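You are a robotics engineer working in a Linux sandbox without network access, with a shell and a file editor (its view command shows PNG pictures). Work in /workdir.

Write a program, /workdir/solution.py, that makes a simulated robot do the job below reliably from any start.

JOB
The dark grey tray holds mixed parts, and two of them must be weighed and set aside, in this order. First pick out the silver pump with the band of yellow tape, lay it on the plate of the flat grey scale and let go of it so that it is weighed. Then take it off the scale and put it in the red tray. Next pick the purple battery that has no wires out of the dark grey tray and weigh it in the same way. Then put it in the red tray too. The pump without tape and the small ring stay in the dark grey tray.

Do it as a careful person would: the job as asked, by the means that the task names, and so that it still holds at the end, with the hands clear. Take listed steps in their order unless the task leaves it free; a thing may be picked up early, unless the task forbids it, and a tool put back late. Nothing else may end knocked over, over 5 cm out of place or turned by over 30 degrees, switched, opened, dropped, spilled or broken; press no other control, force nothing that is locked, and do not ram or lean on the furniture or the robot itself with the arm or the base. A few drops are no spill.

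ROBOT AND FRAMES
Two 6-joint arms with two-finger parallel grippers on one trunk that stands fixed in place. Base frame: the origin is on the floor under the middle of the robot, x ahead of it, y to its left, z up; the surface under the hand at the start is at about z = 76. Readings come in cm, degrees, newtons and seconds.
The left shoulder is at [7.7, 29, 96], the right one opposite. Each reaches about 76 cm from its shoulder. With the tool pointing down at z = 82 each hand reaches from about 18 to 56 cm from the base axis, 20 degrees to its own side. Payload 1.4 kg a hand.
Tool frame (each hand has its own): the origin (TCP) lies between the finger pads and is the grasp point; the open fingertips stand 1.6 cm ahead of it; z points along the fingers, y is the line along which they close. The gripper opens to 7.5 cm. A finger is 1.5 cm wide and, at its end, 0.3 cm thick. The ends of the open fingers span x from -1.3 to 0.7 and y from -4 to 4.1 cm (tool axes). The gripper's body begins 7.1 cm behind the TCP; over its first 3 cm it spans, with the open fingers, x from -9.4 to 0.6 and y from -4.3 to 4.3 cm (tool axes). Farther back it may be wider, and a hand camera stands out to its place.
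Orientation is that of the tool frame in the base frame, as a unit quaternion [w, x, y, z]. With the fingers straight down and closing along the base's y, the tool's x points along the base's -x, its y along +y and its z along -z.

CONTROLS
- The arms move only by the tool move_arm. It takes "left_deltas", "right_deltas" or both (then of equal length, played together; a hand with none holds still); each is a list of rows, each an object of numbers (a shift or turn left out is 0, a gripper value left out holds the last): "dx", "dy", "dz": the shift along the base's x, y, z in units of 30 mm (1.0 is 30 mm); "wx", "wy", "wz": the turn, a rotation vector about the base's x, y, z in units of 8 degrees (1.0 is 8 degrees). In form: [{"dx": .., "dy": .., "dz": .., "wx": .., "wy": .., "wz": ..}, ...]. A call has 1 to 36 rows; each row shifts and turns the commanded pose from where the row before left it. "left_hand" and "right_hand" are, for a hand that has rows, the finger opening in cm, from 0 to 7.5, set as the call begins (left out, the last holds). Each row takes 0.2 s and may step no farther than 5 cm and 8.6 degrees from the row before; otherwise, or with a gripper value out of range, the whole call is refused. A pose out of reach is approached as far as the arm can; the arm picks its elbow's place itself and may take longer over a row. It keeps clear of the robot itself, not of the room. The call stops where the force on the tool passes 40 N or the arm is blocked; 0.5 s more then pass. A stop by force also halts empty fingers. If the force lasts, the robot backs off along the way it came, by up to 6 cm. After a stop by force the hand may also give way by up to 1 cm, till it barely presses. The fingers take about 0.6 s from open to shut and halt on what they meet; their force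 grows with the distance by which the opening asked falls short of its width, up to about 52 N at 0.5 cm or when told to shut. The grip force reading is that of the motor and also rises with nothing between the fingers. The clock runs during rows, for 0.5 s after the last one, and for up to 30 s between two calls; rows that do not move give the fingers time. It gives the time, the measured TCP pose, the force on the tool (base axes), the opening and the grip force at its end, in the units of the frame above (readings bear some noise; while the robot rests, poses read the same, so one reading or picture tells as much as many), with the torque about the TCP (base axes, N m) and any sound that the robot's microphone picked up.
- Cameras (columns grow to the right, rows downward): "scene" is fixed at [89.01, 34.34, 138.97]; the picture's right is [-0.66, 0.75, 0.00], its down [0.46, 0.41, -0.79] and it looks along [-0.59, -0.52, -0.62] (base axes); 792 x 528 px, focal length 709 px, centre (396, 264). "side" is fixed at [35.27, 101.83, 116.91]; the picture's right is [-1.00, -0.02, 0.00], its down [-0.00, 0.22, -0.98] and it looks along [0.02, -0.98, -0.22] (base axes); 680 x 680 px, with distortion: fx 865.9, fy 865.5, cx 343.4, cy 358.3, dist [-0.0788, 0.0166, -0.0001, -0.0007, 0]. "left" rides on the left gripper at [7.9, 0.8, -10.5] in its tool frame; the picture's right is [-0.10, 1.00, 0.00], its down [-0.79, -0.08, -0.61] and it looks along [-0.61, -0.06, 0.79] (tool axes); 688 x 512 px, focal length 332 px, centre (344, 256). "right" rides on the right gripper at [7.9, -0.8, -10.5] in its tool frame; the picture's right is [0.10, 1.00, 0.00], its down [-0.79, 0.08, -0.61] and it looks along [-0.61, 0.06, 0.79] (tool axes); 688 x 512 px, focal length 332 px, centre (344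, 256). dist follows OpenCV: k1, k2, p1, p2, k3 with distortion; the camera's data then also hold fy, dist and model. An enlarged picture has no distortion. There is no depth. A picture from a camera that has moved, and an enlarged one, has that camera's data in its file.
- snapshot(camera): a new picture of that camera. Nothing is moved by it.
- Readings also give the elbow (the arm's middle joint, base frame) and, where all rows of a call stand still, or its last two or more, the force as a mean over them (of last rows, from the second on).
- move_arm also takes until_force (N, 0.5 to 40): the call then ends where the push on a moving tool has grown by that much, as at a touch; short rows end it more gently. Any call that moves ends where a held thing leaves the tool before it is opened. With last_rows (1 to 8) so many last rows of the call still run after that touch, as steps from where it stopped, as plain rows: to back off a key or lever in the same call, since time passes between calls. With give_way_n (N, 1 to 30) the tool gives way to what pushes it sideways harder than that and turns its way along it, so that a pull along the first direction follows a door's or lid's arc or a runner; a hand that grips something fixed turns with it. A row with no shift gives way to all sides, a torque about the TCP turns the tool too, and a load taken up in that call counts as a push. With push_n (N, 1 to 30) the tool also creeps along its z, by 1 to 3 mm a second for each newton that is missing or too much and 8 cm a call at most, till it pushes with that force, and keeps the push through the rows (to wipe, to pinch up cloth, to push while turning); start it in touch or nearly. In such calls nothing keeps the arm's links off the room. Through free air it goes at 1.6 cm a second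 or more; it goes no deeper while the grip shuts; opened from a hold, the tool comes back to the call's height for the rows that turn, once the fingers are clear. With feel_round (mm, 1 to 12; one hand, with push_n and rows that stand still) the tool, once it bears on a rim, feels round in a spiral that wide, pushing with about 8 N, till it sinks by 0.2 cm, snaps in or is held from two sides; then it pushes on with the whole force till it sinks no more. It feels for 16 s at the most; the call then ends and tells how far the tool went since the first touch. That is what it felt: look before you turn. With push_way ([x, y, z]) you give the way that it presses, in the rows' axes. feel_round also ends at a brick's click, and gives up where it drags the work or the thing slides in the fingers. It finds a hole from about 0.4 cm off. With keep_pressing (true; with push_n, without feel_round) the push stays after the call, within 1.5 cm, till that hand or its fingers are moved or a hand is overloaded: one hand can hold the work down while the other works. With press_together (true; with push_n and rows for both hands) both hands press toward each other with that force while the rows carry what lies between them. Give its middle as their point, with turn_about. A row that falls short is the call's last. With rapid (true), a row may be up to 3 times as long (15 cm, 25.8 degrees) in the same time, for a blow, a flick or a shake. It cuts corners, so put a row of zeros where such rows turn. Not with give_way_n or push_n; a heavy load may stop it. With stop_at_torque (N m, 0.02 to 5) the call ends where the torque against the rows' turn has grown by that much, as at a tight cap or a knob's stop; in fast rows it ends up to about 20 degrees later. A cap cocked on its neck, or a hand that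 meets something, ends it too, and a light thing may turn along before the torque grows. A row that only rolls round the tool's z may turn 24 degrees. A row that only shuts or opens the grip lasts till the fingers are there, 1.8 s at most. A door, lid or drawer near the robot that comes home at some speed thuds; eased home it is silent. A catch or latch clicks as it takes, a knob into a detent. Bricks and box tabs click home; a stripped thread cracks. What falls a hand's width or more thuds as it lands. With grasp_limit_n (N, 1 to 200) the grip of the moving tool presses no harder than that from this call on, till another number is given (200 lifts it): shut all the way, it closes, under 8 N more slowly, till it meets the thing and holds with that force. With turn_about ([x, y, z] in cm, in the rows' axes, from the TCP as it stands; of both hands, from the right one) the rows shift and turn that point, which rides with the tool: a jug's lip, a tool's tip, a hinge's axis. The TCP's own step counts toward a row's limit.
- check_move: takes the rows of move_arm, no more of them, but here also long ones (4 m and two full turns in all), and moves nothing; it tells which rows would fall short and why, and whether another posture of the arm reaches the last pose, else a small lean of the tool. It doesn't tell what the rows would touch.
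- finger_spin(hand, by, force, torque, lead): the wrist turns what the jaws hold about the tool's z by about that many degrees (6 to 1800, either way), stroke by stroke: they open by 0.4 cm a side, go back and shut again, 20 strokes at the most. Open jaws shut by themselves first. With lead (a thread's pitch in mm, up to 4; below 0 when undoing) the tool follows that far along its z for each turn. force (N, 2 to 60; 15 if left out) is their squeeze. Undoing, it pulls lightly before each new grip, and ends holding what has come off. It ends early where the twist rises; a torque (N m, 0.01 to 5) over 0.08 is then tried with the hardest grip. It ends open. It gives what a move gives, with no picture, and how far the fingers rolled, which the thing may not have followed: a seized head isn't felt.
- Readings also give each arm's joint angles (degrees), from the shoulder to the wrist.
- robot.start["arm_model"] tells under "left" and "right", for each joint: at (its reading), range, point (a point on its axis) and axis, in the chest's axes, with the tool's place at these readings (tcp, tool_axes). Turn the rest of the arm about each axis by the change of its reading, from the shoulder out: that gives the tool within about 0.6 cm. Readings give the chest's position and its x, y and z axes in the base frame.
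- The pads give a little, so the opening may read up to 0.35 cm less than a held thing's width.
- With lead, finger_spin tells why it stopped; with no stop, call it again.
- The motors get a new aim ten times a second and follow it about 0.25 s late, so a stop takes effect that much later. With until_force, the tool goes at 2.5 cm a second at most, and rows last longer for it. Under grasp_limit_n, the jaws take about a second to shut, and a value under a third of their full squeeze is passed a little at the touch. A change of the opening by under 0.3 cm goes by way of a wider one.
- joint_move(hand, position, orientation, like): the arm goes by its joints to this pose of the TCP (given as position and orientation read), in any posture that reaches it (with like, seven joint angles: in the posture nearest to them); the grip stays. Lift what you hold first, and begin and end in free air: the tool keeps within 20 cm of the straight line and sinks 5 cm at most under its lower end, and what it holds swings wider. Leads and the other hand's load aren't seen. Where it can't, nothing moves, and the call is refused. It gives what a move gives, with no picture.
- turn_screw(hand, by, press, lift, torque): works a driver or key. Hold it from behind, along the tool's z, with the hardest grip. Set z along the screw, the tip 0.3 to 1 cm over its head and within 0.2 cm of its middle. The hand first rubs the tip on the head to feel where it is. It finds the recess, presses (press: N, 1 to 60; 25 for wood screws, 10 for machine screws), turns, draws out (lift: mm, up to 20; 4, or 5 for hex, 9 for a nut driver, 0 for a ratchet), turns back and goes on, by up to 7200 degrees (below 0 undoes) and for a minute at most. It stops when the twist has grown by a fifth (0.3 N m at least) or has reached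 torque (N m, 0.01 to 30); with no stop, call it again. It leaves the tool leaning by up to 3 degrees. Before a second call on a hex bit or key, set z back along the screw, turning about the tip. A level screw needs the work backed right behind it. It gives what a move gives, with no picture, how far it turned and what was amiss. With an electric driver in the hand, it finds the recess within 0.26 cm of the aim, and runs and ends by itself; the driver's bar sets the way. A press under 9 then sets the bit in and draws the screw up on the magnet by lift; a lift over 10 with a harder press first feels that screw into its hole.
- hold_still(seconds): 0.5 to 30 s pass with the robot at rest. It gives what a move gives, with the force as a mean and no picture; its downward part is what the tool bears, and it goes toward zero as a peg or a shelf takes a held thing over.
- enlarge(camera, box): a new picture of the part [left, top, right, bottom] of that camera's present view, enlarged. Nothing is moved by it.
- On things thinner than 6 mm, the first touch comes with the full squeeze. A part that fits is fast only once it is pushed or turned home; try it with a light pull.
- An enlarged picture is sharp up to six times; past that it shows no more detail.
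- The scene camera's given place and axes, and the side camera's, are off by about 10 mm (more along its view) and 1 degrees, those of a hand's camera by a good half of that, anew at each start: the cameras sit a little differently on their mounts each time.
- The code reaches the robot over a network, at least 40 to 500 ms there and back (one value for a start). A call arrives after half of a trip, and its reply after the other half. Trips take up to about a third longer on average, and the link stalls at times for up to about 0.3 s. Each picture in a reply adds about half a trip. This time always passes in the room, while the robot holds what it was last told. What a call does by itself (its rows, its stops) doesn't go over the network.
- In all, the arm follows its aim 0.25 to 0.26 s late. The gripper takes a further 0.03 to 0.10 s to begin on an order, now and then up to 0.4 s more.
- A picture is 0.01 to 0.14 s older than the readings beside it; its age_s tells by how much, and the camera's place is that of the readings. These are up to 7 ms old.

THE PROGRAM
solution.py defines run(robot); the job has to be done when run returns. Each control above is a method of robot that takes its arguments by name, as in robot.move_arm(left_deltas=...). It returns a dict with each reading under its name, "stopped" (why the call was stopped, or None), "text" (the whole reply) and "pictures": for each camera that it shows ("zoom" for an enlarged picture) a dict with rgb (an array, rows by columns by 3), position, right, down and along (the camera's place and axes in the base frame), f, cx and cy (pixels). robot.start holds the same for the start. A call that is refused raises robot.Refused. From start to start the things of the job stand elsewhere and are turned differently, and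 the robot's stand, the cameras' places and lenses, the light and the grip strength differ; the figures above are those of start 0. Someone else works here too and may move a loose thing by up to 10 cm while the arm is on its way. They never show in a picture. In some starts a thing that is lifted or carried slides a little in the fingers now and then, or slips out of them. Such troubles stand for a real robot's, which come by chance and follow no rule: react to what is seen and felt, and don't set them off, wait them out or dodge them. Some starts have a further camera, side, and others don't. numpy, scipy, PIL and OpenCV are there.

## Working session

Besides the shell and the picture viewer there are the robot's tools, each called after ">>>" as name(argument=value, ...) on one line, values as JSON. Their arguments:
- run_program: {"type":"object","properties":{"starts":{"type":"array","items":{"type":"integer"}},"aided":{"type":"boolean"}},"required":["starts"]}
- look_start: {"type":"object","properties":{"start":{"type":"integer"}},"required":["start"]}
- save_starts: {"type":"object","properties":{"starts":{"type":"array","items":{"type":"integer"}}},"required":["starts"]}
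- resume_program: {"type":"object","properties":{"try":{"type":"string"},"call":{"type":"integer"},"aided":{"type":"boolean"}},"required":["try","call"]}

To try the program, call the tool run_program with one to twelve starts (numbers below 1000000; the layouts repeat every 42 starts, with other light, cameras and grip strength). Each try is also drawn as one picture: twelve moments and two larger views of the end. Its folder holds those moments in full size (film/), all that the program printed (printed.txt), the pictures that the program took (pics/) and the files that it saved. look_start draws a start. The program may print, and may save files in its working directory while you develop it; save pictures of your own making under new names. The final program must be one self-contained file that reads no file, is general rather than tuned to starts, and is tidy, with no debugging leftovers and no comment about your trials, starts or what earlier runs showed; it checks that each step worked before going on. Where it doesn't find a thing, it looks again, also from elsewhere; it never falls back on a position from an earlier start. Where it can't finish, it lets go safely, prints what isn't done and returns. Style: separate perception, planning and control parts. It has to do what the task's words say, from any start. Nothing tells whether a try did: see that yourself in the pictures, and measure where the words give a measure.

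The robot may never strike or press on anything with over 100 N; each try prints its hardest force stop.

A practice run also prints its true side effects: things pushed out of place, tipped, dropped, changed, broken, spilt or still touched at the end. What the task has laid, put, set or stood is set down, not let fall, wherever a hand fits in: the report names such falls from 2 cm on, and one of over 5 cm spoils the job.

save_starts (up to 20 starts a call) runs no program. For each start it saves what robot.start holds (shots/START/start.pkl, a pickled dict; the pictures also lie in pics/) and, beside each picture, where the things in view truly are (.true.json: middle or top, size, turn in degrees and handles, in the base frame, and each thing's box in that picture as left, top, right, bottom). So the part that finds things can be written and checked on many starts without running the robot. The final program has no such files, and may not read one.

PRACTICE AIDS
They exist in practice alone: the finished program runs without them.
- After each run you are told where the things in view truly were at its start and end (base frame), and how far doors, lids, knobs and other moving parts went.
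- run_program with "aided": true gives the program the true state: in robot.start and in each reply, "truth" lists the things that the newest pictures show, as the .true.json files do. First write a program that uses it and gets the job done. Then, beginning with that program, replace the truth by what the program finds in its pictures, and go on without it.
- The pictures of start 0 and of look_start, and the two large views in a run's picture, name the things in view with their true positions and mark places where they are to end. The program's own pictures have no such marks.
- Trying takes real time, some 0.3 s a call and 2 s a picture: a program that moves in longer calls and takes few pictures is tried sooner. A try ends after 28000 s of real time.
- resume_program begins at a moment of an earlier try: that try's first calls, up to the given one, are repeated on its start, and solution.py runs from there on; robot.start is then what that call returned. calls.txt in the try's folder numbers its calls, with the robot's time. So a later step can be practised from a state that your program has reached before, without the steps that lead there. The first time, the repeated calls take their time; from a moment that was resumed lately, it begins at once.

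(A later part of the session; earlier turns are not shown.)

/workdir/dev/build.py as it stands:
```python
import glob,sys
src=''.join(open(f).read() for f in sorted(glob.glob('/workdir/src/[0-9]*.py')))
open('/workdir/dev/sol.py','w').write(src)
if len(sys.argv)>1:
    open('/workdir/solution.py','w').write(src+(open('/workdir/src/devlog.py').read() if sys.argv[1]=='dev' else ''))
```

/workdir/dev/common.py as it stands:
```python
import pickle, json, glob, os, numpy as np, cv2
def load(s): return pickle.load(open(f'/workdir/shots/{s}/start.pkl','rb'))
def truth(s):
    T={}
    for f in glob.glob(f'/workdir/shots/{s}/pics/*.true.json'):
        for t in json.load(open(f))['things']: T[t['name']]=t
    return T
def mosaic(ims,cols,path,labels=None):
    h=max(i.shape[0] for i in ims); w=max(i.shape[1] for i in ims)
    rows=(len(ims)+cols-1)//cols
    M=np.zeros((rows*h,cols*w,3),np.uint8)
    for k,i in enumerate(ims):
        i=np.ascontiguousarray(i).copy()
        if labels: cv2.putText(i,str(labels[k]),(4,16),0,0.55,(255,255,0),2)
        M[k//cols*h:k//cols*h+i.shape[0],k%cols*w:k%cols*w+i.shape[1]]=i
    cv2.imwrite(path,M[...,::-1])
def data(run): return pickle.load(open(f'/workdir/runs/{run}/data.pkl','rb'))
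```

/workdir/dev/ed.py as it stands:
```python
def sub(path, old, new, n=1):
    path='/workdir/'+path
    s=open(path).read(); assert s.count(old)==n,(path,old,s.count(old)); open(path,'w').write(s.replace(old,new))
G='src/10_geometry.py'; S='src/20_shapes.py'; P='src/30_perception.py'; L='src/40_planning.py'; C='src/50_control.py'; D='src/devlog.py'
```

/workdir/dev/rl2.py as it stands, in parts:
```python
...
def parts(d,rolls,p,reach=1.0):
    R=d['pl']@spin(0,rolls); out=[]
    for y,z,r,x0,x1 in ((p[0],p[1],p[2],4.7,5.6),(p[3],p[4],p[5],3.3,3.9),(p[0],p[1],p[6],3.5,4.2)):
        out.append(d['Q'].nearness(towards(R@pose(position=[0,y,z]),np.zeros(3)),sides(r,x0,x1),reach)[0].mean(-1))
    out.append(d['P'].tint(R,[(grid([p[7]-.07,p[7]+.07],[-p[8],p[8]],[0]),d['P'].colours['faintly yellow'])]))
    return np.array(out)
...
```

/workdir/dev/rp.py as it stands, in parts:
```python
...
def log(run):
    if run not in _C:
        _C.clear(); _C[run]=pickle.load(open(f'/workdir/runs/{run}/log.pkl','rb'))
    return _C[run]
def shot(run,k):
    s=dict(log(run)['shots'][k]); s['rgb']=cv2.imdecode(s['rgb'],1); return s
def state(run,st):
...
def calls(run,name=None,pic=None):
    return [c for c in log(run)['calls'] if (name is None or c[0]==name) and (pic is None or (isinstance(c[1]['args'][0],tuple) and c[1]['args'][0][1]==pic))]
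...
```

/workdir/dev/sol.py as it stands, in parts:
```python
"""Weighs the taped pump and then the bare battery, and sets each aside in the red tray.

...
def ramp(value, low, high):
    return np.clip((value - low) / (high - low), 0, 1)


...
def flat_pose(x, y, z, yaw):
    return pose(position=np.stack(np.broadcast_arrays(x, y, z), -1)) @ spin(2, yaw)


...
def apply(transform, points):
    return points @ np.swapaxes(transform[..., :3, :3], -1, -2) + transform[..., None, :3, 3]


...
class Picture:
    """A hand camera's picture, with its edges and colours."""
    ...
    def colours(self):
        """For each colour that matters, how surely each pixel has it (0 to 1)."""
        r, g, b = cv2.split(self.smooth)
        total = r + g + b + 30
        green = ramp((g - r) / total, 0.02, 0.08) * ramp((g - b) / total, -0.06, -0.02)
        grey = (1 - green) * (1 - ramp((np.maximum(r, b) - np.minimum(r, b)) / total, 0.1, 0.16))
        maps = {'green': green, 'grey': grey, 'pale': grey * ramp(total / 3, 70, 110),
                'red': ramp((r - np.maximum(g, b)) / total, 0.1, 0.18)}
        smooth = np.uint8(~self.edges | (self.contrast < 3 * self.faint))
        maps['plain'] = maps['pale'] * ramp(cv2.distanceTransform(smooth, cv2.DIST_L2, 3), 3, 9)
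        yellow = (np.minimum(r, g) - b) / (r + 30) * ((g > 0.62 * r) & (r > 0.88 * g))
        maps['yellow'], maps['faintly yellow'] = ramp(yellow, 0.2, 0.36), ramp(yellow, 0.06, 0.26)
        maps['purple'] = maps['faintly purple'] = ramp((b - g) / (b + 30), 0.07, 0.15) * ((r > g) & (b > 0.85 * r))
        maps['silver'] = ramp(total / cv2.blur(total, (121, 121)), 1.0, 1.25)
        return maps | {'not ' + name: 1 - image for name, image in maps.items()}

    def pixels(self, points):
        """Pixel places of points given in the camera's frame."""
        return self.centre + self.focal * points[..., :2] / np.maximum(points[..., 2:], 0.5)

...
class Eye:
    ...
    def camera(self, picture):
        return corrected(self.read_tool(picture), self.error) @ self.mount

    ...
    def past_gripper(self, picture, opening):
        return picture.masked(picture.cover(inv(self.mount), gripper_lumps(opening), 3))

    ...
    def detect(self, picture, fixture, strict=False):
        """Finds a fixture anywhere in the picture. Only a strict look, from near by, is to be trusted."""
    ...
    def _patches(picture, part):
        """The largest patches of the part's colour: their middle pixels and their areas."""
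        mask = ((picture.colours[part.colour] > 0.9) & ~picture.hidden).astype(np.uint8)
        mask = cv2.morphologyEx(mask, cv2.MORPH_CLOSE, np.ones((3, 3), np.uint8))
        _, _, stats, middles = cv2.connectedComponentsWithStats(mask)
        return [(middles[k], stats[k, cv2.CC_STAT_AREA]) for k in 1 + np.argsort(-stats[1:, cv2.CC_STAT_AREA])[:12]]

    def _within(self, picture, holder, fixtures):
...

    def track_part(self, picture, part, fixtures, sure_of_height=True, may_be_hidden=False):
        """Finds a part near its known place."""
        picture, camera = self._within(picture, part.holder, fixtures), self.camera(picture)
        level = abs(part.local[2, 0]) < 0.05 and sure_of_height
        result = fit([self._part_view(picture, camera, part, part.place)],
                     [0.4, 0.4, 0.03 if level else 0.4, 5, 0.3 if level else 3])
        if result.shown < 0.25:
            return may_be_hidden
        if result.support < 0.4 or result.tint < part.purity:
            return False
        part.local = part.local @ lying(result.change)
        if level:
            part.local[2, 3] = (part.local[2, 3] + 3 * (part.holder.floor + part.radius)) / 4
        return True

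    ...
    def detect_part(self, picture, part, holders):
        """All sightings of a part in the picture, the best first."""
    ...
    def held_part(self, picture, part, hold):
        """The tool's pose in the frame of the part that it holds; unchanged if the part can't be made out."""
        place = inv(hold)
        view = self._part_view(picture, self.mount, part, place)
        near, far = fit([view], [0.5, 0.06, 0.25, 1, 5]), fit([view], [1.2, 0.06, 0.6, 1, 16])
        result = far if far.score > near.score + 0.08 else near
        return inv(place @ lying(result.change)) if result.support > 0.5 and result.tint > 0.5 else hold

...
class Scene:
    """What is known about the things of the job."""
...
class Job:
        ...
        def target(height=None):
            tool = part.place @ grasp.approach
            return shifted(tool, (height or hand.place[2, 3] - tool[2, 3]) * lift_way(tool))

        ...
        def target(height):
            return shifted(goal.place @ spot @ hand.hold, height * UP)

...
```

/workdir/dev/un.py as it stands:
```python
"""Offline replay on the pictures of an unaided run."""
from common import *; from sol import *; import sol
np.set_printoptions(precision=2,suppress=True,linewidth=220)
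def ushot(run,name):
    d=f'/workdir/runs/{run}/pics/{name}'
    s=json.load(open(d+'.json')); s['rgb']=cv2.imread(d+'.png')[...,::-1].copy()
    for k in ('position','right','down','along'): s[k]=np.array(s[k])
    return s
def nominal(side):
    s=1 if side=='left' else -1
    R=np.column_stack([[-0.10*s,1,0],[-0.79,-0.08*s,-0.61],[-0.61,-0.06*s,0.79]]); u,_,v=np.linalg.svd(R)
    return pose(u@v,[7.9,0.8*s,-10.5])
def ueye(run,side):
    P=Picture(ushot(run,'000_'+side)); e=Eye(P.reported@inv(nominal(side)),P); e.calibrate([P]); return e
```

View /tmp/a.png

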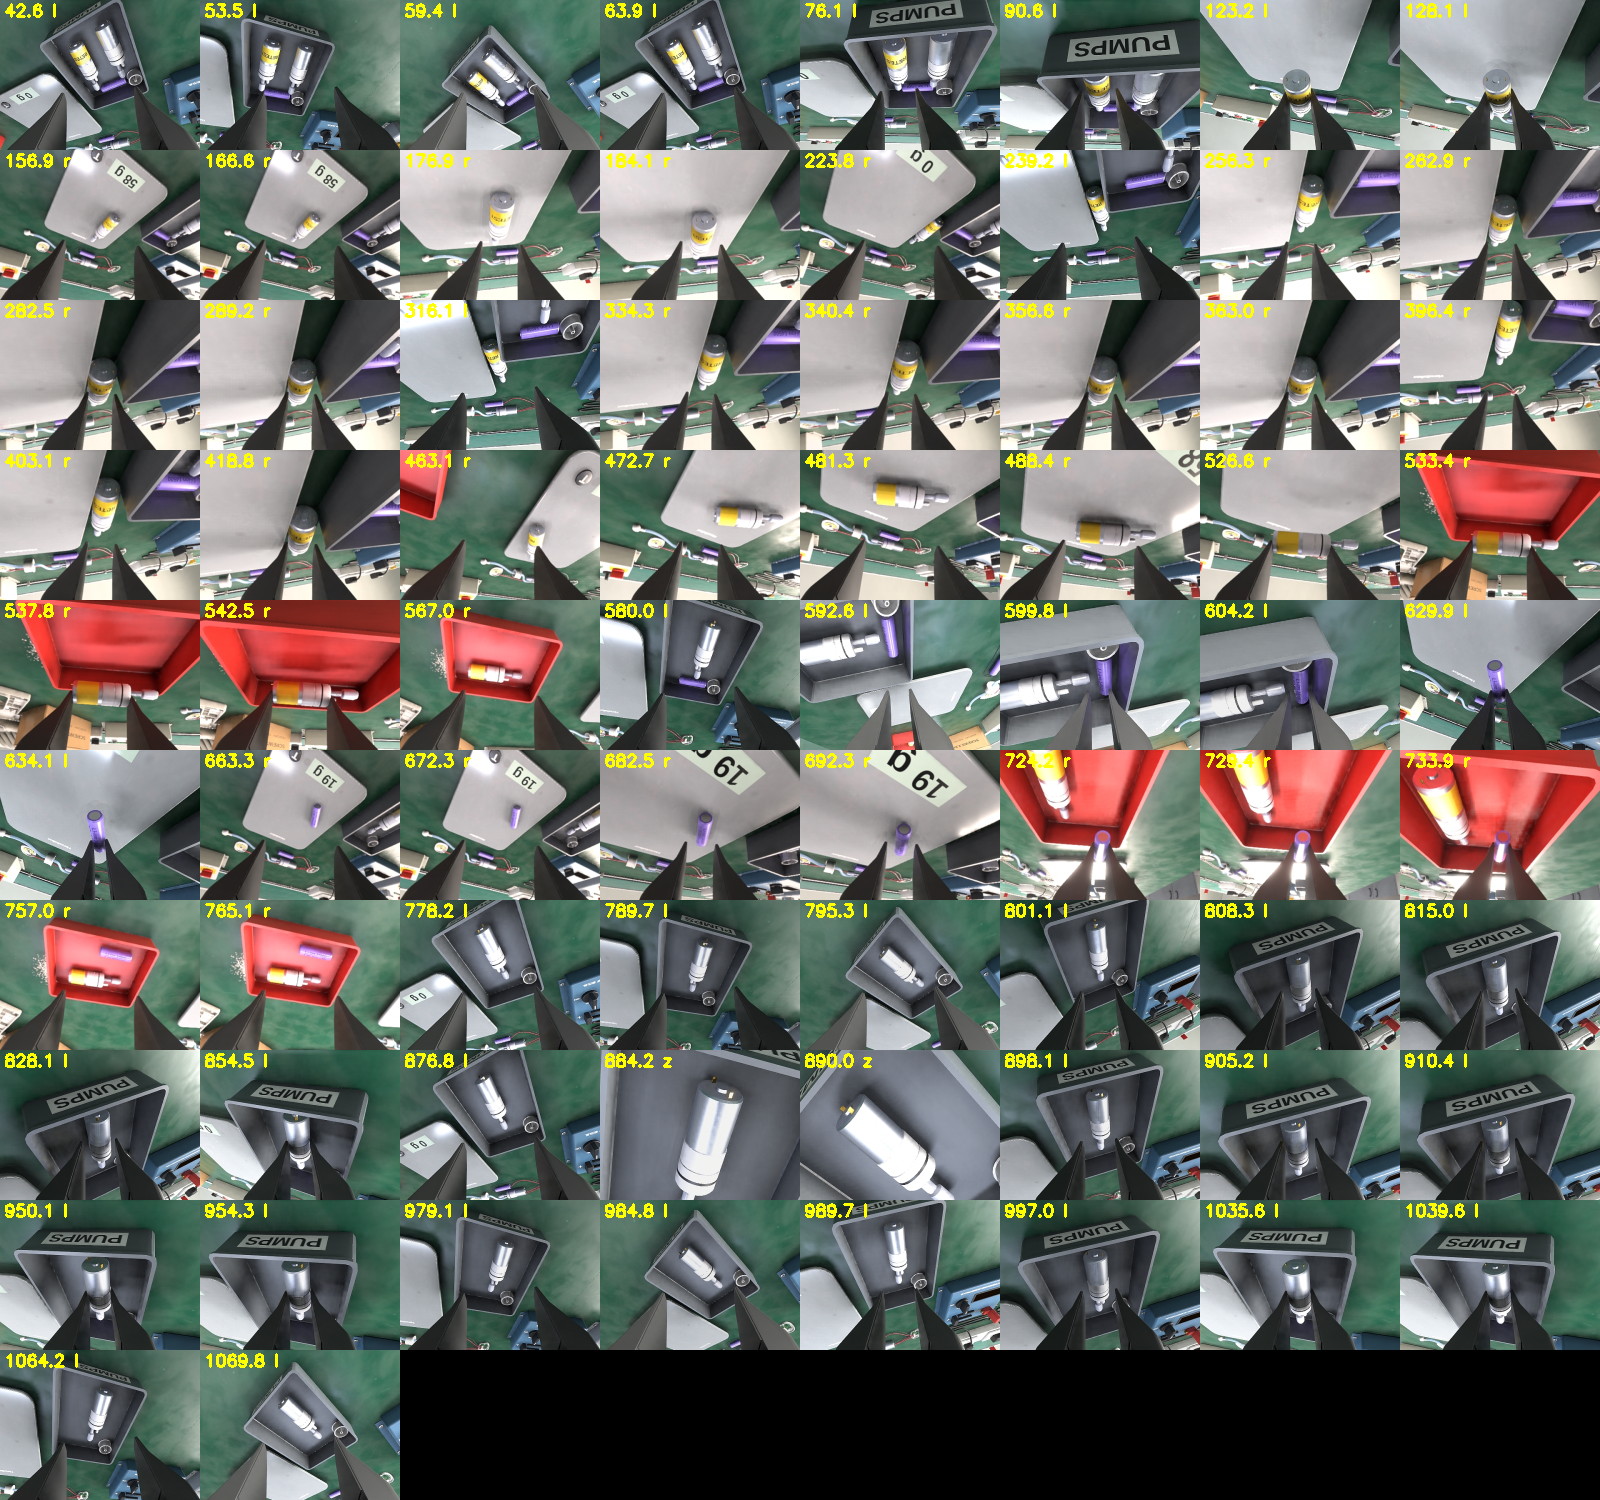

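```bash
cd /workdir/dev; ls ../runs/*/log.pkl | wc -l; ls -d ../runs/*/log.pkl | sed 's/.*runs.//; s/_.*//' | uniq -c | tr '\n' ' '; cat > /tmp/t.py <<'EOF'
from un import *
run='036_start1502'
for n,c,rows in (('239_left',372,range(186,246,3)),('241_left',305,range(196,262,3))):
    P=Picture(ushot(run,n))
    print(n,[tuple(P.smooth[r,c].astype(int).tolist()) for r in rows])
EOF
PYTHONPATH=.:$PYTHONPATH python3 /tmp/t.py; df -h /workdir | tail -1
```

```text
100
      2 006       6 007       8 010       4 014       8 015       8 021      12 022       6 025       4 026       3 027       8 028       6 029       6 030      12 031       1 032       2 033       4 035 239_left [(48, 49, 57), (42, 40, 58), (63, 53, 98), (99, 81, 155), (154, 124, 227), (196, 164, 249), (213, 186, 247), (154, 129, 200), (41, 39, 59), (32, 29, 50), (37, 32, 56), (38, 34, 59), (46, 41, 69), (50, 44, 74), (54, 49, 77), (61, 55, 87), (65, 59, 92), (67, 62, 93), (65, 61, 89), (175, 183, 190)]
241_left [(37, 38, 42), (26, 26, 32), (28, 23, 44), (47, 38, 74), (74, 57, 122), (139, 112, 207), (164, 130, 241), (171, 137, 244), (33, 24, 58), (20, 17, 32), (25, 21, 39), (27, 23, 43), (32, 27, 48), (34, 29, 51), (34, 29, 52), (39, 33, 57), (41, 37, 60), (40, 37, 59), (41, 38, 58), (52, 51, 66), (127, 138, 139), (45, 77, 60)]
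/dev/vda        252G   13G   69G  16% /
```

```bash
cd /workdir/dev; cp -r ../src ../src_v9; cp ../solution.py ../src_v9/solution_036.py; cp sol.py sol_old.py; python3 - <<'EOF'
from ed import *
sub(P,"""        maps['purple'] = maps['faintly purple'] = ramp((b - g) / (b + 30), 0.07, 0.15) * ((r > g) & (b > 0.85 * r))
""","""        maps['faintly purple'] = ramp((b - g) / (b + 30), 0.07, 0.15) * ((r > g) & (b > 0.85 * r))
        # The battery casts a weak glow of its colour on shaded walls, so only the strongest purple around counts.
        strength = maps['faintly purple'] * (b - g)
        maps['purple'] = maps['faintly purple'] * ramp(strength / (cv2.dilate(strength, np.ones((25, 25))) + 1), 0.3, 0.45)
""")
sub(P,'''        """The largest patches of the part's colour: their middle pixels and their areas."""''','''        """The most striking patches of the part's colour: their middle pixels and their areas."""''')
sub(P,"""        _, _, stats, middles = cv2.connectedComponentsWithStats(mask)
        return [(middles[k], stats[k, cv2.CC_STAT_AREA]) for k in 1 + np.argsort(-stats[1:, cv2.CC_STAT_AREA])[:12]]
""","""        _, labels, stats, middles = cv2.connectedComponentsWithStats(mask)
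        strength = np.bincount(labels[mask > 0], np.ptp(picture.smooth[mask > 0], axis=1) ** 2)
        return [(middles[k], stats[k, cv2.CC_STAT_AREA]) for k in 1 + np.argsort(-strength[1:])[:12]]
""")
EOF
python3 build.py; cat > /tmp/t.py <<'EOF'
from un import *
run='036_start1502'; e=ueye(run,'left'); sc=Scene()
sc.source.place=flat_pose(54.9,21.8,76,1); sc.scale.place=flat_pose(63,5,76,0); sc.target.place=flat_pose(49.2,-23,76,-42)
ims=[]
f0=sol.fit
def f(*a,**k):
    r=f0(*a,**k); print('    fit %.2f %.2f %.2f %.2f'%r[1:]); return r
for n in ('239_left','241_left','243_left'):
    P=e.past_gripper(Picture(ushot(run,n)),7.5); print(n,e.detect(P,sc.source,True))
    b=sc.parts[1]; print([(p.round(),a) for p,a in e._patches(P,b)][:4])
    sol.fit=f; print([(s.holder.name,s.local[:3,3],s.score) for s in e.detect_part(P,b,sc.fixtures+[Bench])]); sol.fit=f0
    c=P.pixels(apply(inv(e.camera(P)),np.array([[60,22,77.]])))[0].astype(int)
    crop=lambda im: cv2.resize(im[c[1]-70:c[1]+70,c[0]-100:c[0]+100],None,fx=2,fy=2,interpolation=cv2.INTER_NEAREST)
    ims+=[crop(np.dstack([np.uint8(255*P.colours['purple'])]*3))]
mosaic(ims,3,'/tmp/a.png')
EOF
PYTHONPATH=.:$PYTHONPATH python3 /tmp/t.py
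```

```text
239_left True
[(array([364., 202.]), np.int32(958)), (array([322., 330.]), np.int32(217)), (array([378., 230.]), np.int32(1390)), (array([352., 342.]), np.int32(16))]
    fit 0.81 1.00 1.00 1.30
    fit 0.23 0.76 1.00 0.57
    fit 0.80 1.00 1.00 1.34
    fit 0.53 0.74 1.00 0.98
    fit 0.30 0.70 1.00 0.69
    fit 0.52 0.75 1.00 0.98
    fit 0.56 0.75 1.00 0.84
    fit 0.27 0.76 0.93 0.62
    fit 0.75 1.00 1.00 1.20
[('dark grey tray', array([ 5.42, -0.06,  1.02]), np.float64(1.3033259097745105)), ('dark grey tray', array([ 6.  , -0.12,  0.32]), np.float64(0.9465658807730288))]
241_left True
[(array([314., 215.]), np.int32(767)), (array([167., 304.]), np.int32(477)), (array([304., 243.]), np.int32(1318)), (array([160., 321.]), np.int32(5))]
    fit 0.67 0.99 1.00 1.20
    fit 0.69 0.98 1.00 0.95
    fit 0.67 0.99 1.00 1.19
    fit 0.89 0.91 1.00 1.21
    fit 0.44 0.78 1.00 0.81
    fit 0.89 0.90 1.00 1.26
    fit 0.38 0.66 1.00 0.74
    fit 0.20 0.79 1.00 0.60
    fit 0.36 0.70 1.00 0.80
[('dark grey tray', array([ 5.43, -0.07,  1.02]), np.float64(1.2019305009235197))]
243_left True
[(array([405., 176.]), np.int32(1051)), (array([439., 188.]), np.int32(1510)), (array([448., 304.]), np.int32(18))]
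    fit 0.69 0.97 1.00 1.19
    fit 0.53 0.80 1.00 0.81
    fit 0.72 0.92 1.00 1.20
    fit 0.72 0.72 1.00 1.08
    fit 0.17 0.76 1.00 0.58
    fit 0.72 0.70 1.00 1.09
[('dark grey tray', array([ 5.42, -0.05,  1.02]), np.float64(1.189450387772947)), ('dark grey tray', array([ 8.85, -0.13,  1.02]), np.float64(1.081129136730149))]
```

View /tmp/a.png

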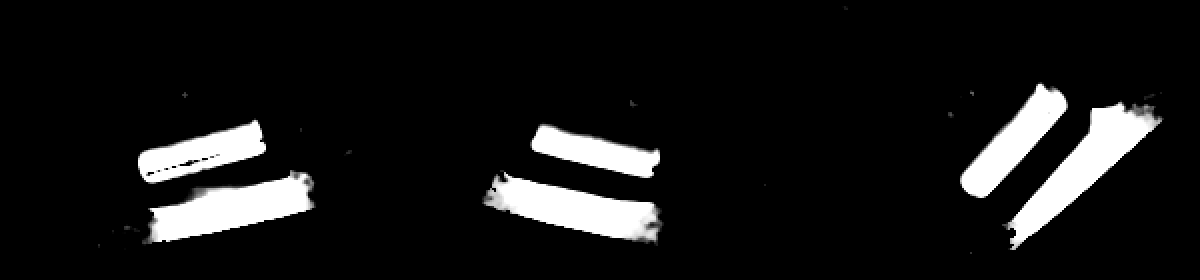

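```bash
cd /workdir/dev; python3 - <<'EOF'
from ed import *
sub(P,"""        strength = maps['faintly purple'] * (b - g)
        maps['purple'] = maps['faintly purple'] * ramp(strength / (cv2.dilate(strength, np.ones((25, 25))) + 1), 0.3, 0.45)
""","""        strength = maps['faintly purple'] * (b - g)
        strongest = cv2.dilate(strength, np.ones((121, 121), np.uint8))
        maps['purple'] = maps['faintly purple'] * ramp(strength / (strongest + 1), 0.25, 0.45)
""")
EOF
python3 build.py; PYTHONPATH=.:$PYTHONPATH python3 /tmp/t.py
cat > pb.py <<'EOF'
"""Battery detection and tracking on logged calls: old against new."""
import sys, importlib
import rp, sol, sol_old
from rp import *
def use(m):
    for n in ('Scene','Bench','Picture','Eye'): setattr(rp,n,getattr(m,n))
for run in sys.argv[1:]:
    for c in log(run)['calls']:
        if c[0] not in('detect_part','track_part') or c[1]['args'][1][1]!='bare battery': continue
        out=[]
        for m in (sol_old,sol):
            use(m)
            try:
                e,a=state(run,c[1])
                if c[0]=='detect_part':
                    r=e.detect_part(*a); out.append((len(r),r[0].local if r else None,r[0].score if r else 0,r[0].holder.name if r else ''))
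                else:
                    r=e.track_part(*a[:2],a[2] if len(a)>2 and isinstance(a[2],list) else []); out.append((int(r),a[1].local if r else None,0,a[1].holder.name))
            except Exception as x: out.append((-1,None,0,repr(x)[:40]))
        d=norm(out[0][1][:3,3]-out[1][1][:3,3]) if out[0][1] is not None and out[1][1] is not None else -1
        print(run,c[0],c[1]['args'][0][1],out[0][0],out[1][0],'%.2f %.2f %.2f'%(d,out[0][2],out[1][2]),out[0][3][:5],out[1][3][:5],flush=True)
EOF
R=$(ls -d ../runs/0{22,28,29,30,31,35}*/log.pkl | sed 's/.*runs.//; s/.log.pkl//'); set -- $R; N=$#; (timeout 560 python3 pb.py ${@:1:$((N/2))} > /tmp/p1.txt &  timeout 560 python3 pb.py ${@:$((N/2+1))} > /tmp/p2.txt; wait); cat /tmp/p1.txt /tmp/p2.txt > /tmp/p.txt; wc -l /tmp/p.txt; awk '$4!=$5 || $6>0.1' /tmp/p.txt | head -60; awk '$6>=0{s[$2]+=$6;n[$2]++}END{for(k in s)print k,s[k]/n[k],n[k]}' /tmp/p.txt
```

```text
239_left True
[(array([364., 202.]), np.int32(957)), (array([322., 330.]), np.int32(220)), (array([628., 274.]), np.int32(10)), (array([638., 273.]), np.int32(6))]
    fit 0.81 1.00 1.00 1.30
    fit 0.19 0.91 1.00 0.73
    fit 0.80 1.00 1.00 1.35
    fit 0.73 0.78 1.00 1.01
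    fit 0.30 0.69 1.00 0.69
    fit 0.59 0.78 1.00 1.00
[('dark grey tray', array([ 5.42, -0.06,  1.02]), np.float64(1.30333053289531))]
241_left True
[(array([313., 215.]), np.int32(745)), (array([167., 304.]), np.int32(478)), (array([448., 346.]), np.int32(1))]
    fit 0.67 0.99 1.00 1.20
    fit 0.42 0.90 1.00 0.82
    fit 0.67 0.99 1.00 1.19
    fit 0.89 0.90 1.00 1.21
    fit 0.44 0.78 1.00 0.81
    fit 0.89 0.90 1.00 1.26
[('dark grey tray', array([ 5.43, -0.08,  1.02]), np.float64(1.1987805577045383))]
243_left True
[(array([404., 176.]), np.int32(1035)), (array([448., 304.]), np.int32(19))]
    fit 0.69 0.98 1.00 1.19
    fit 0.45 0.88 1.00 0.82
    fit 0.72 0.93 1.00 1.20
[('dark grey tray', array([ 5.42, -0.05,  1.02]), np.float64(1.1878902932505648))]
742 /tmp/p.txt
022_start13 detect_part 35 1 1 0.16 1.08 1.18 dark  dark 
022_start17 detect_part 44 0 1 -1.00 0.00 1.16  dark 
022_start17 detect_part 46 0 1 -1.00 0.00 1.20  dark 
022_start25 detect_part 37 0 1 -1.00 0.00 1.24  dark 
022_start25 detect_part 38 0 1 -1.00 0.00 1.17  dark 
022_start25 detect_part 39 1 1 0.23 0.98 1.24 dark  dark 
022_start8 detect_part 36 0 1 -1.00 0.00 1.20  dark 
022_start8 detect_part 37 0 1 -1.00 0.00 1.16  dark 
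029_start84 detect_part 52 2 1 0.00 1.15 1.20 dark  dark 
029_start84 detect_part 61 0 1 -1.00 0.00 1.34  dark 
029_start84 detect_part 63 0 1 -1.00 0.00 1.42  dark 
029_start84 track_part 65 0 1 -1.00 0.00 0.00 dark  dark 
029_start84 detect_part 66 0 1 -1.00 0.00 1.36  dark 
029_start94 detect_part 48 0 1 -1.00 0.00 1.21  dark 
029_start94 detect_part 49 0 1 -1.00 0.00 1.18  dark 
030_start129 detect_part 59 0 1 -1.00 0.00 1.19  dark 
030_start129 detect_part 60 0 1 -1.00 0.00 1.18  dark 
030_start148 detect_part 58 1 1 1.12 0.99 1.00 bench bench
030_start148 detect_part 67 1 1 1.00 1.14 1.12 bench bench
030_start148 detect_part 76 1 1 0.15 1.13 1.15 scale scale
030_start148 detect_part 77 1 0 -1.00 0.98 0.00 scale 
031_start212 detect_part 41 0 1 -1.00 0.00 1.19  dark 
031_start212 detect_part 42 0 1 -1.00 0.00 1.29  dark 
031_start212 detect_part 43 1 1 0.30 1.06 1.37 dark  dark 
031_start213 detect_part 40 0 1 -1.00 0.00 1.15  dark 
031_start213 detect_part 41 0 1 -1.00 0.00 1.19  dark 
031_start213 detect_part 42 1 1 0.33 0.85 1.24 dark  dark 
031_start215 detect_part 41 0 1 -1.00 0.00 1.27  dark 
031_start215 detect_part 42 0 1 -1.00 0.00 1.26  dark 
031_start217 detect_part 39 2 1 0.00 1.26 1.27 dark  dark 
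031_start234 detect_part 65 2 1 0.00 1.33 1.33 red t red t
035_start116 detect_part 47 1 1 0.22 1.02 1.18 dark  dark 
035_start158 detect_part 41 1 1 0.18 1.13 1.21 dark  dark 
track_part 0.00129524 525
detect_part 0.0263536 181
```

```bash
cd /workdir/runs; cat ../dev/aud.py; for k in "detect_part.*pump" "detect_part.*battery" " detect pic" " track pic" "track_part" "held_part" "sweep"; do echo "$k: total $(cat 03[15]*/log.txt 02[289]*/log.txt | grep -c "$k")"; done; echo; echo pump misses; grep "detect_part.*pump" 03[15]*/log.txt 02[289]*/log.txt | grep -v TRUE | cut -c1-150; echo; echo track fails; grep " track pic.*False" 03[15]*/log.txt 02[289]*/log.txt | cut -c1-130 | head -30; echo; grep "sweep.*False" 03[15]*/log.txt 02[289]*/log.txt | cut -c1-130; echo KEPT; cat 03[15]*/log.txt 02[289]*/log.txt | grep -c "held_part.*KEPT"
```

```text
import sys,glob,re
for pat in sys.argv[1:]:
  for d in sorted(glob.glob(f'/workdir/runs/{pat}_start*')):
    L=open(d+'/log.txt').read().split('\n'); out=[]; last=None
    for k,l in enumerate(L):
        if '> rests_on' in l:
            t0=float(l.split()[0])
            for m in L[k+1:]:
                if re.search(r'> (deliver|rests_on|pick)|END|sweep',m): break
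                if 'track_part' in m: last=m
            tr=re.search(r'TRUE \((\S+) (\S+) (\S+)',last) if last else None
            out.append('%s>%s %.0fs %s'%(l.split()[3][:3],l.split()[5][:3],float(m.split()[0])-t0,tr and ','.join(x[:-1] for x in tr.groups())))
    print(d[-8:],' | '.join(out))
detect_part.*pump: total 283
detect_part.*battery: total 166
 detect pic: total 929
 track pic: total 1520
track_part: total 1100
held_part: total 501
sweep: total 82

pump misses
022_start15/log.txt:  94.4   detect_part pic17 taped pump 73/67/100 70/46/100 73/68/100 0.6s
022_start17/log.txt:  77.7   detect_part pic16 taped pump 62/66/100 37/66/100 74/66/100 0.6s
022_start27/log.txt: 108.7   detect_part pic18 taped pump 70/64/100 67/46/100 70/66/100 0.7s
022_start27/log.txt: 121.5   detect_part pic21 taped pump 72/64/100 69/46/100 70/65/100 0.6s
029_start106/log.txt: 134.3   detect_part pic22 taped pump 62/98/49 67/90/18 70/98/17 0.7s
029_start106/log.txt: 209.4   detect_part pic30 taped pump 62/98/35 60/94/14 75/98/14 0.5s
029_start106/log.txt: 227.0   detect_part pic33 taped pump 44/98/37 40/91/15 70/97/17 0.7s
029_start106/log.txt: 294.8   detect_part pic40 taped pump 64/98/38 65/96/14 75/98/14 0.7s
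029_start84/log.txt:  34.5   detect_part pic8 taped pump 75/68/100 36/73/99 77/68/100 0.5s
029_start84/log.txt: 122.1   detect_part pic25 taped pump 64/67/100 60/50/100 70/66/100 0.7s
029_start84/log.txt: 134.2   detect_part pic28 taped pump 65/65/100 58/50/100 66/67/100 0.7s
029_start93/log.txt: 108.3   detect_part pic20 taped pump  0.0s
029_start94/log.txt: 642.0   detect_part pic85 taped pump 77/99/38 52/92/35 80/99/38 0.6s

track fails
035_start116/log.txt: 291.1   track pic52 red tray False 0/0/0 0.0s
035_start74/log.txt: 207.2   track pic34 red tray False 93/95/12 0.6s
022_start17/log.txt: 263.5   track pic45 dark grey tray False 0/0/0 0/0/0 0.0s
022_start17/log.txt: 263.5   track pic45 red tray False 0/0/0 0.0s
022_start4/log.txt: 119.6   track pic15 red tray False 81/97/17 0.7s
022_start4/log.txt: 124.5   track pic16 red tray False 0/0/0 0.0s
022_start4/log.txt: 160.6   track pic21 red tray False 0/0/0 0.0s
022_start4/log.txt: 206.0   track pic27 red tray False 0/0/0 0.0s
022_start4/log.txt: 259.8   track pic35 red tray False 0/0/0 0.0s
022_start4/log.txt: 298.1   track pic41 red tray False 0/0/0 0.0s
022_start4/log.txt: 337.6   track pic47 red tray False 0/0/0 0.0s
022_start4/log.txt: 384.6   track pic54 red tray False 0/0/0 0.0s
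022_start4/log.txt: 431.1   track pic61 red tray False 0/0/0 0.0s
022_start4/log.txt: 476.5   track pic67 red tray False 0/0/0 0.0s
029_start106/log.txt: 139.6   track pic23 red tray False 0/0/0 0.0s
029_start106/log.txt: 214.2   track pic31 red tray False 0/0/0 0.0s
029_start106/log.txt: 231.9   track pic34 red tray False 0/0/0 0.0s
029_start106/log.txt: 300.1   track pic41 red tray False 0/0/0 0.0s
029_start84/log.txt: 215.9   track pic39 scale False 60/78/63 60/78/63 1.0s
029_start87/log.txt: 327.9   track pic47 dark grey tray False 0/0/0 0.0s
029_start87/log.txt: 331.7   track pic48 dark grey tray False 0/0/0 0.0s
029_start87/log.txt: 331.7   track pic48 red tray False 75/94/7 0.4s
029_start88/log.txt: 118.0   track pic21 red tray False 0/0/0 0.0s
029_start88/log.txt: 178.3   track pic27 red tray False 0/0/0 0.0s
029_start88/log.txt: 546.7   track pic86 dark grey tray False 0/0/0 0.0s
029_start93/log.txt: 112.3   track pic21 red tray False 70/49/6 0.5s
029_start94/log.txt: 240.9   track pic34 dark grey tray False 0/0/0 0.0s
029_start94/log.txt: 559.1   track pic72 dark grey tray False 0/0/0 0.0s

KEPT
4
```

```bash
cd /workdir/dev; cat > /tmp/t.py <<'EOF'
from rp import *
ims=[];m1=[];m2=[]
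for run,k in (('022_start15',17),('022_start17',16),('022_start27',18),('029_start84',8),('029_start84',25),('029_start84',28)):
    c=calls(run,'detect_part',k)[0]; e,a=state(run,c[1]); P,part,H=a
    t=c[4]['yellow-taped pump']; T=flat_pose(*t['centre'],t['yaw'])
    r=e.detect_part(*a); print(run,k,[(x.holder.name,round(x.score,2)) for x in r])
    c=np.clip(P.pixels(apply(inv(e.camera(P)),T[None,:3,3]))[0].astype(int),70,440)
    crop=lambda im: cv2.resize(im[c[1]-70:c[1]+70,c[0]-70:c[0]+70],None,fx=2,fy=2,interpolation=cv2.INTER_NEAREST)
    ims.append(crop(shot(run,k)['rgb'])); m1.append(crop(np.dstack([np.uint8(255*P.colours['yellow'])]*3))); m2.append(crop(np.dstack([np.uint8(255*P.colours['faintly yellow'])]*3)))
mosaic(ims+m1+m2,6,'/tmp/a.png')
EOF
PYTHONPATH=.:$PYTHONPATH python3 /tmp/t.py
```

```text
022_start15 17 [('scale', np.float64(1.05))]
022_start17 16 [('dark grey tray', np.float64(0.97))]
022_start27 18 [('scale', np.float64(0.99))]
029_start84 8 []
029_start84 25 []
029_start84 28 []
```

View /tmp/a.png

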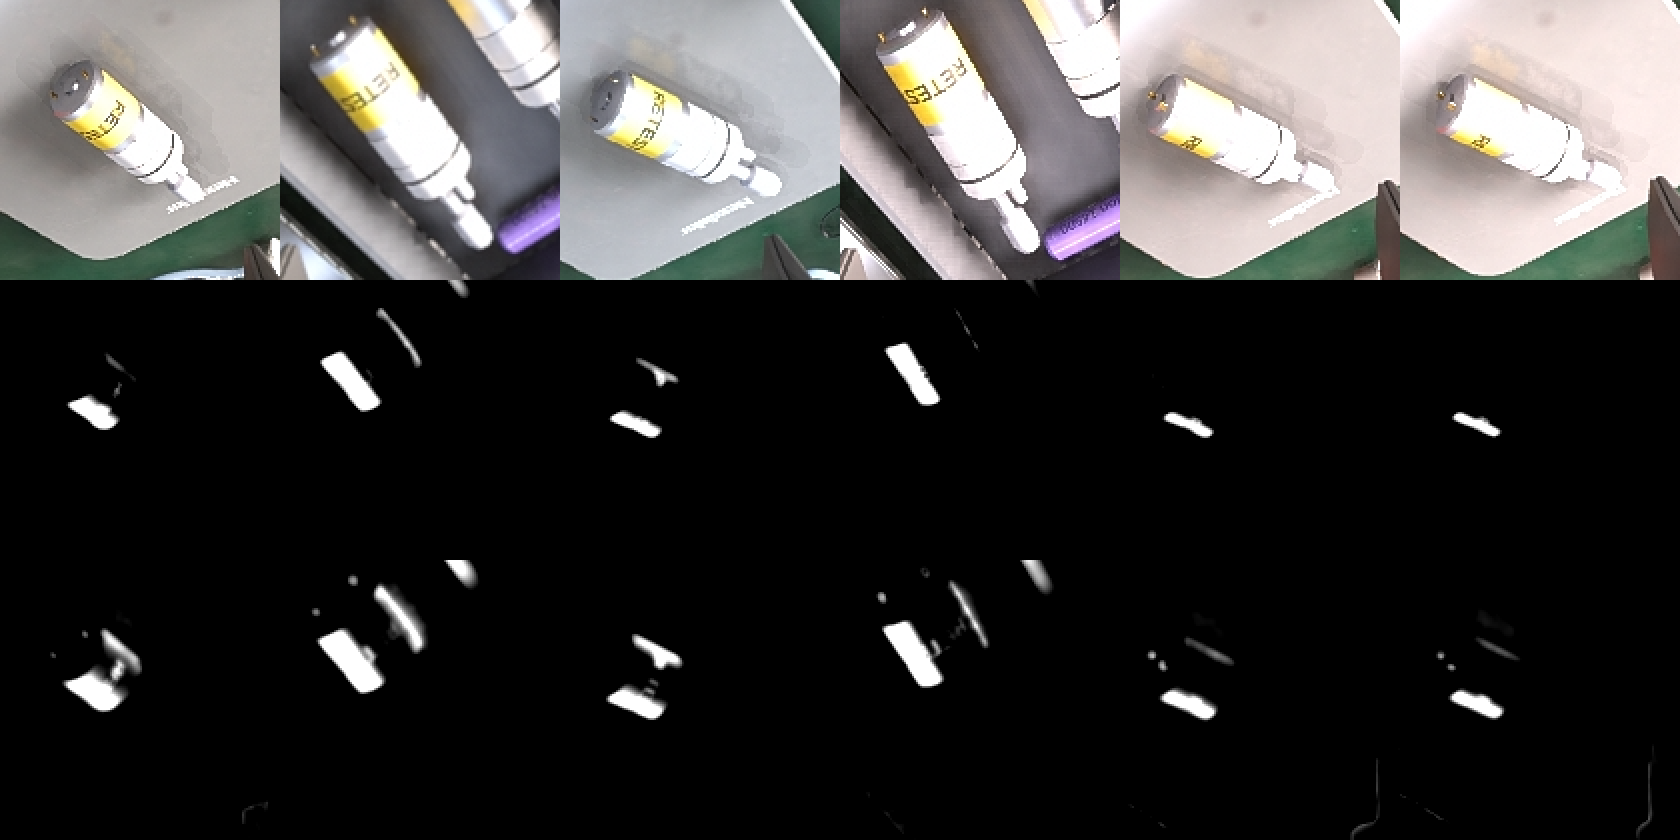

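```bash
cd /workdir/runs; grep "track_part.*False" 03[15]*/log.txt 02[289]*/log.txt | cut -c1-160; echo; cat 03[15]*/log.txt 02[289]*/log.txt | grep "track_part.*True" | awk '{split($5,a,"/"); if(a[3]>=25) print a[1],a[2]}' > /tmp/v.txt; python3 -c "
import numpy as np; v=np.loadtxt('/tmp/v.txt'); print(np.percentile(v,[0,1,3,10,50],axis=0).T)"; cat 03[15]*/log.txt 02[289]*/log.txt | grep " track pic.*True" | awk '{for(i=1;i<=NF;i++) if($i ~ /^[0-9]+\/[0-9]+\/[0-9]+$/) s=$i; split(s,a,"/"); print a[1],a[2],($4=="scale")}' > /tmp/v.txt;  python3 -c "
import numpy as np; v=np.loadtxt('/tmp/v.txt'); [print(np.percentile(v[v[:,2]==k,:2],[0,1,3,10,50],axis=0).T) for k in (0,1)]"; echo; for f in 03[15]*/log.txt 02[289]*/log.txt; do echo -n "$(grep -c 'look_at' $f) "; done; echo; cat 03[15]*/log.txt 02[289]*/log.txt | grep SETBACK | sed 's/.*SETBACK//; s/row [0-9]*//' | sort | uniq -c | sort -rn
```

```text
031_start216/log.txt: 370.3   track_part pic54 False 0/50/100 (-0.69 -1.11 2.52 y59.7 p-0.0) TRUE (-7.80 -0.80 2.50 y-119.0 p0.0)
031_start224/log.txt: 145.2   track_part pic27 False 4/50/100 (0.84 -1.00 3.00 y45.0 p-0.1) TRUE (-7.78 -2.44 3.00 y-7.0 p0.0)
035_start74/log.txt: 223.5   track_part pic36 False 2/50/100 (-1.39 0.26 3.00 y-70.2 p-0.0) TRUE (4.37 -4.25 3.00 y-75.0 p0.0)
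022_start21/log.txt: 147.2   track_part pic21 False 0/50/100 (1.06 1.85 3.00 y-0.6 p-0.0) TRUE (-3.28 -3.92 3.00 y-114.0 p0.0)
022_start25/log.txt: 129.1   track_part pic21 False 11/50/100 (1.25 -5.33 3.00 y-1.8 p-0.1) TRUE (-6.04 -2.44 3.00 y-16.0 p0.0)
022_start27/log.txt: 316.3   track_part pic51 False 0/50/100 (-0.62 2.77 2.52 y13.0 p0.0) TRUE (-7.20 5.10 2.50 y13.0 p0.0)
028_start51/log.txt: 305.2   track_part pic56 False 87/65/100 (-2.03 2.62 1.50 y0.6 p-0.3) TRUE (-1.89 2.60 1.50 y0.0 p0.0)
028_start71/log.txt: 335.6   track_part pic63 False 68/64/100 (2.04 -2.56 1.50 y178.8 p-0.3) TRUE (1.89 -2.60 1.50 y-180.0 p0.0)
029_start106/log.txt: 129.7   track_part pic21 False 0/0/0 (42.78 3.68 1.20 y-1.1 p0.0) TRUE (43.01 4.92 1.20 y-1.0 p0.0)
029_start106/log.txt: 222.0   track_part pic32 False 96/98/23 (42.32 4.75 1.20 y2.7 p-0.0) TRUE (42.81 4.88 1.20 y1.0 p0.0)
029_start106/log.txt: 308.9   track_part pic42 False 96/98/21 (42.09 4.60 1.20 y3.0 p-0.0) TRUE (42.61 4.78 1.20 y1.0 p0.0)
029_start106/log.txt: 322.8   track_part pic44 False 0/0/0 (42.35 3.66 1.20 y-4.0 p0.0) TRUE (42.61 4.78 1.20 y1.0 p0.0)
029_start106/log.txt: 335.3   track_part pic46 False 0/0/0 (42.33 3.86 1.20 y0.1 p0.0) TRUE (42.61 4.78 1.20 y1.0 p0.0)
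029_start106/log.txt: 347.7   track_part pic48 False 0/0/0 (42.31 3.92 1.20 y2.0 p0.0) TRUE (42.61 4.78 1.20 y1.0 p0.0)
029_start106/log.txt: 359.5   track_part pic50 False 0/0/0 (42.41 3.88 1.20 y3.8 p0.0) TRUE (42.61 4.78 1.20 y1.0 p0.0)
029_start84/log.txt: 383.9   track_part pic65 False 92/63/100 (-0.25 -4.01 1.02 y6.2 p0.0) TRUE (-0.20 -4.00 1.00 y6.0 p0.0)
029_start84/log.txt: 479.1   track_part pic81 False 0/50/100 (0.29 2.38 2.52 y15.4 p0.1) TRUE (-4.90 5.70 2.50 y15.0 p0.0)
029_start87/log.txt: 256.5   track_part pic37 False 0/50/100 (-0.29 -1.56 3.00 y57.6 p-0.1) TRUE (6.44 -2.46 3.00 y48.0 p0.0)
029_start94/log.txt: 581.6   track_part pic77 False 100/52/36 (0.18 4.66 1.02 y-2.4 p-0.0) TRUE (0.19 4.54 1.00 y-3.0 p0.0)

[[46.   56.   60.   66.   79.  ]
 [68.   74.   76.13 83.   96.  ]]
[[66.   72.   77.   83.   91.  ]
 [50.   55.67 61.01 71.   86.  ]]
[[62.   73.   76.69 89.3  98.  ]
 [65.   69.   71.69 80.   95.  ]]

19 20 21 18 17 17 19 18 18 18 19 18 35 19 22 24 12 12 14 13 25 14 16 12 16 12 15 16 7 7 9 7 20 7 9 19 21 44 57 43 22 23 
     19  it is not where it was
     13  the fingers met something
     11  test drop
      5  stopped in  (right hand): the held thing left the tool; the commanded pose is now the measured one
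      3  the arm fell short
      2  stopped in  (left hand): the held thing left the tool; the commanded pose is now the measured one
      1  the fingers missed it
```

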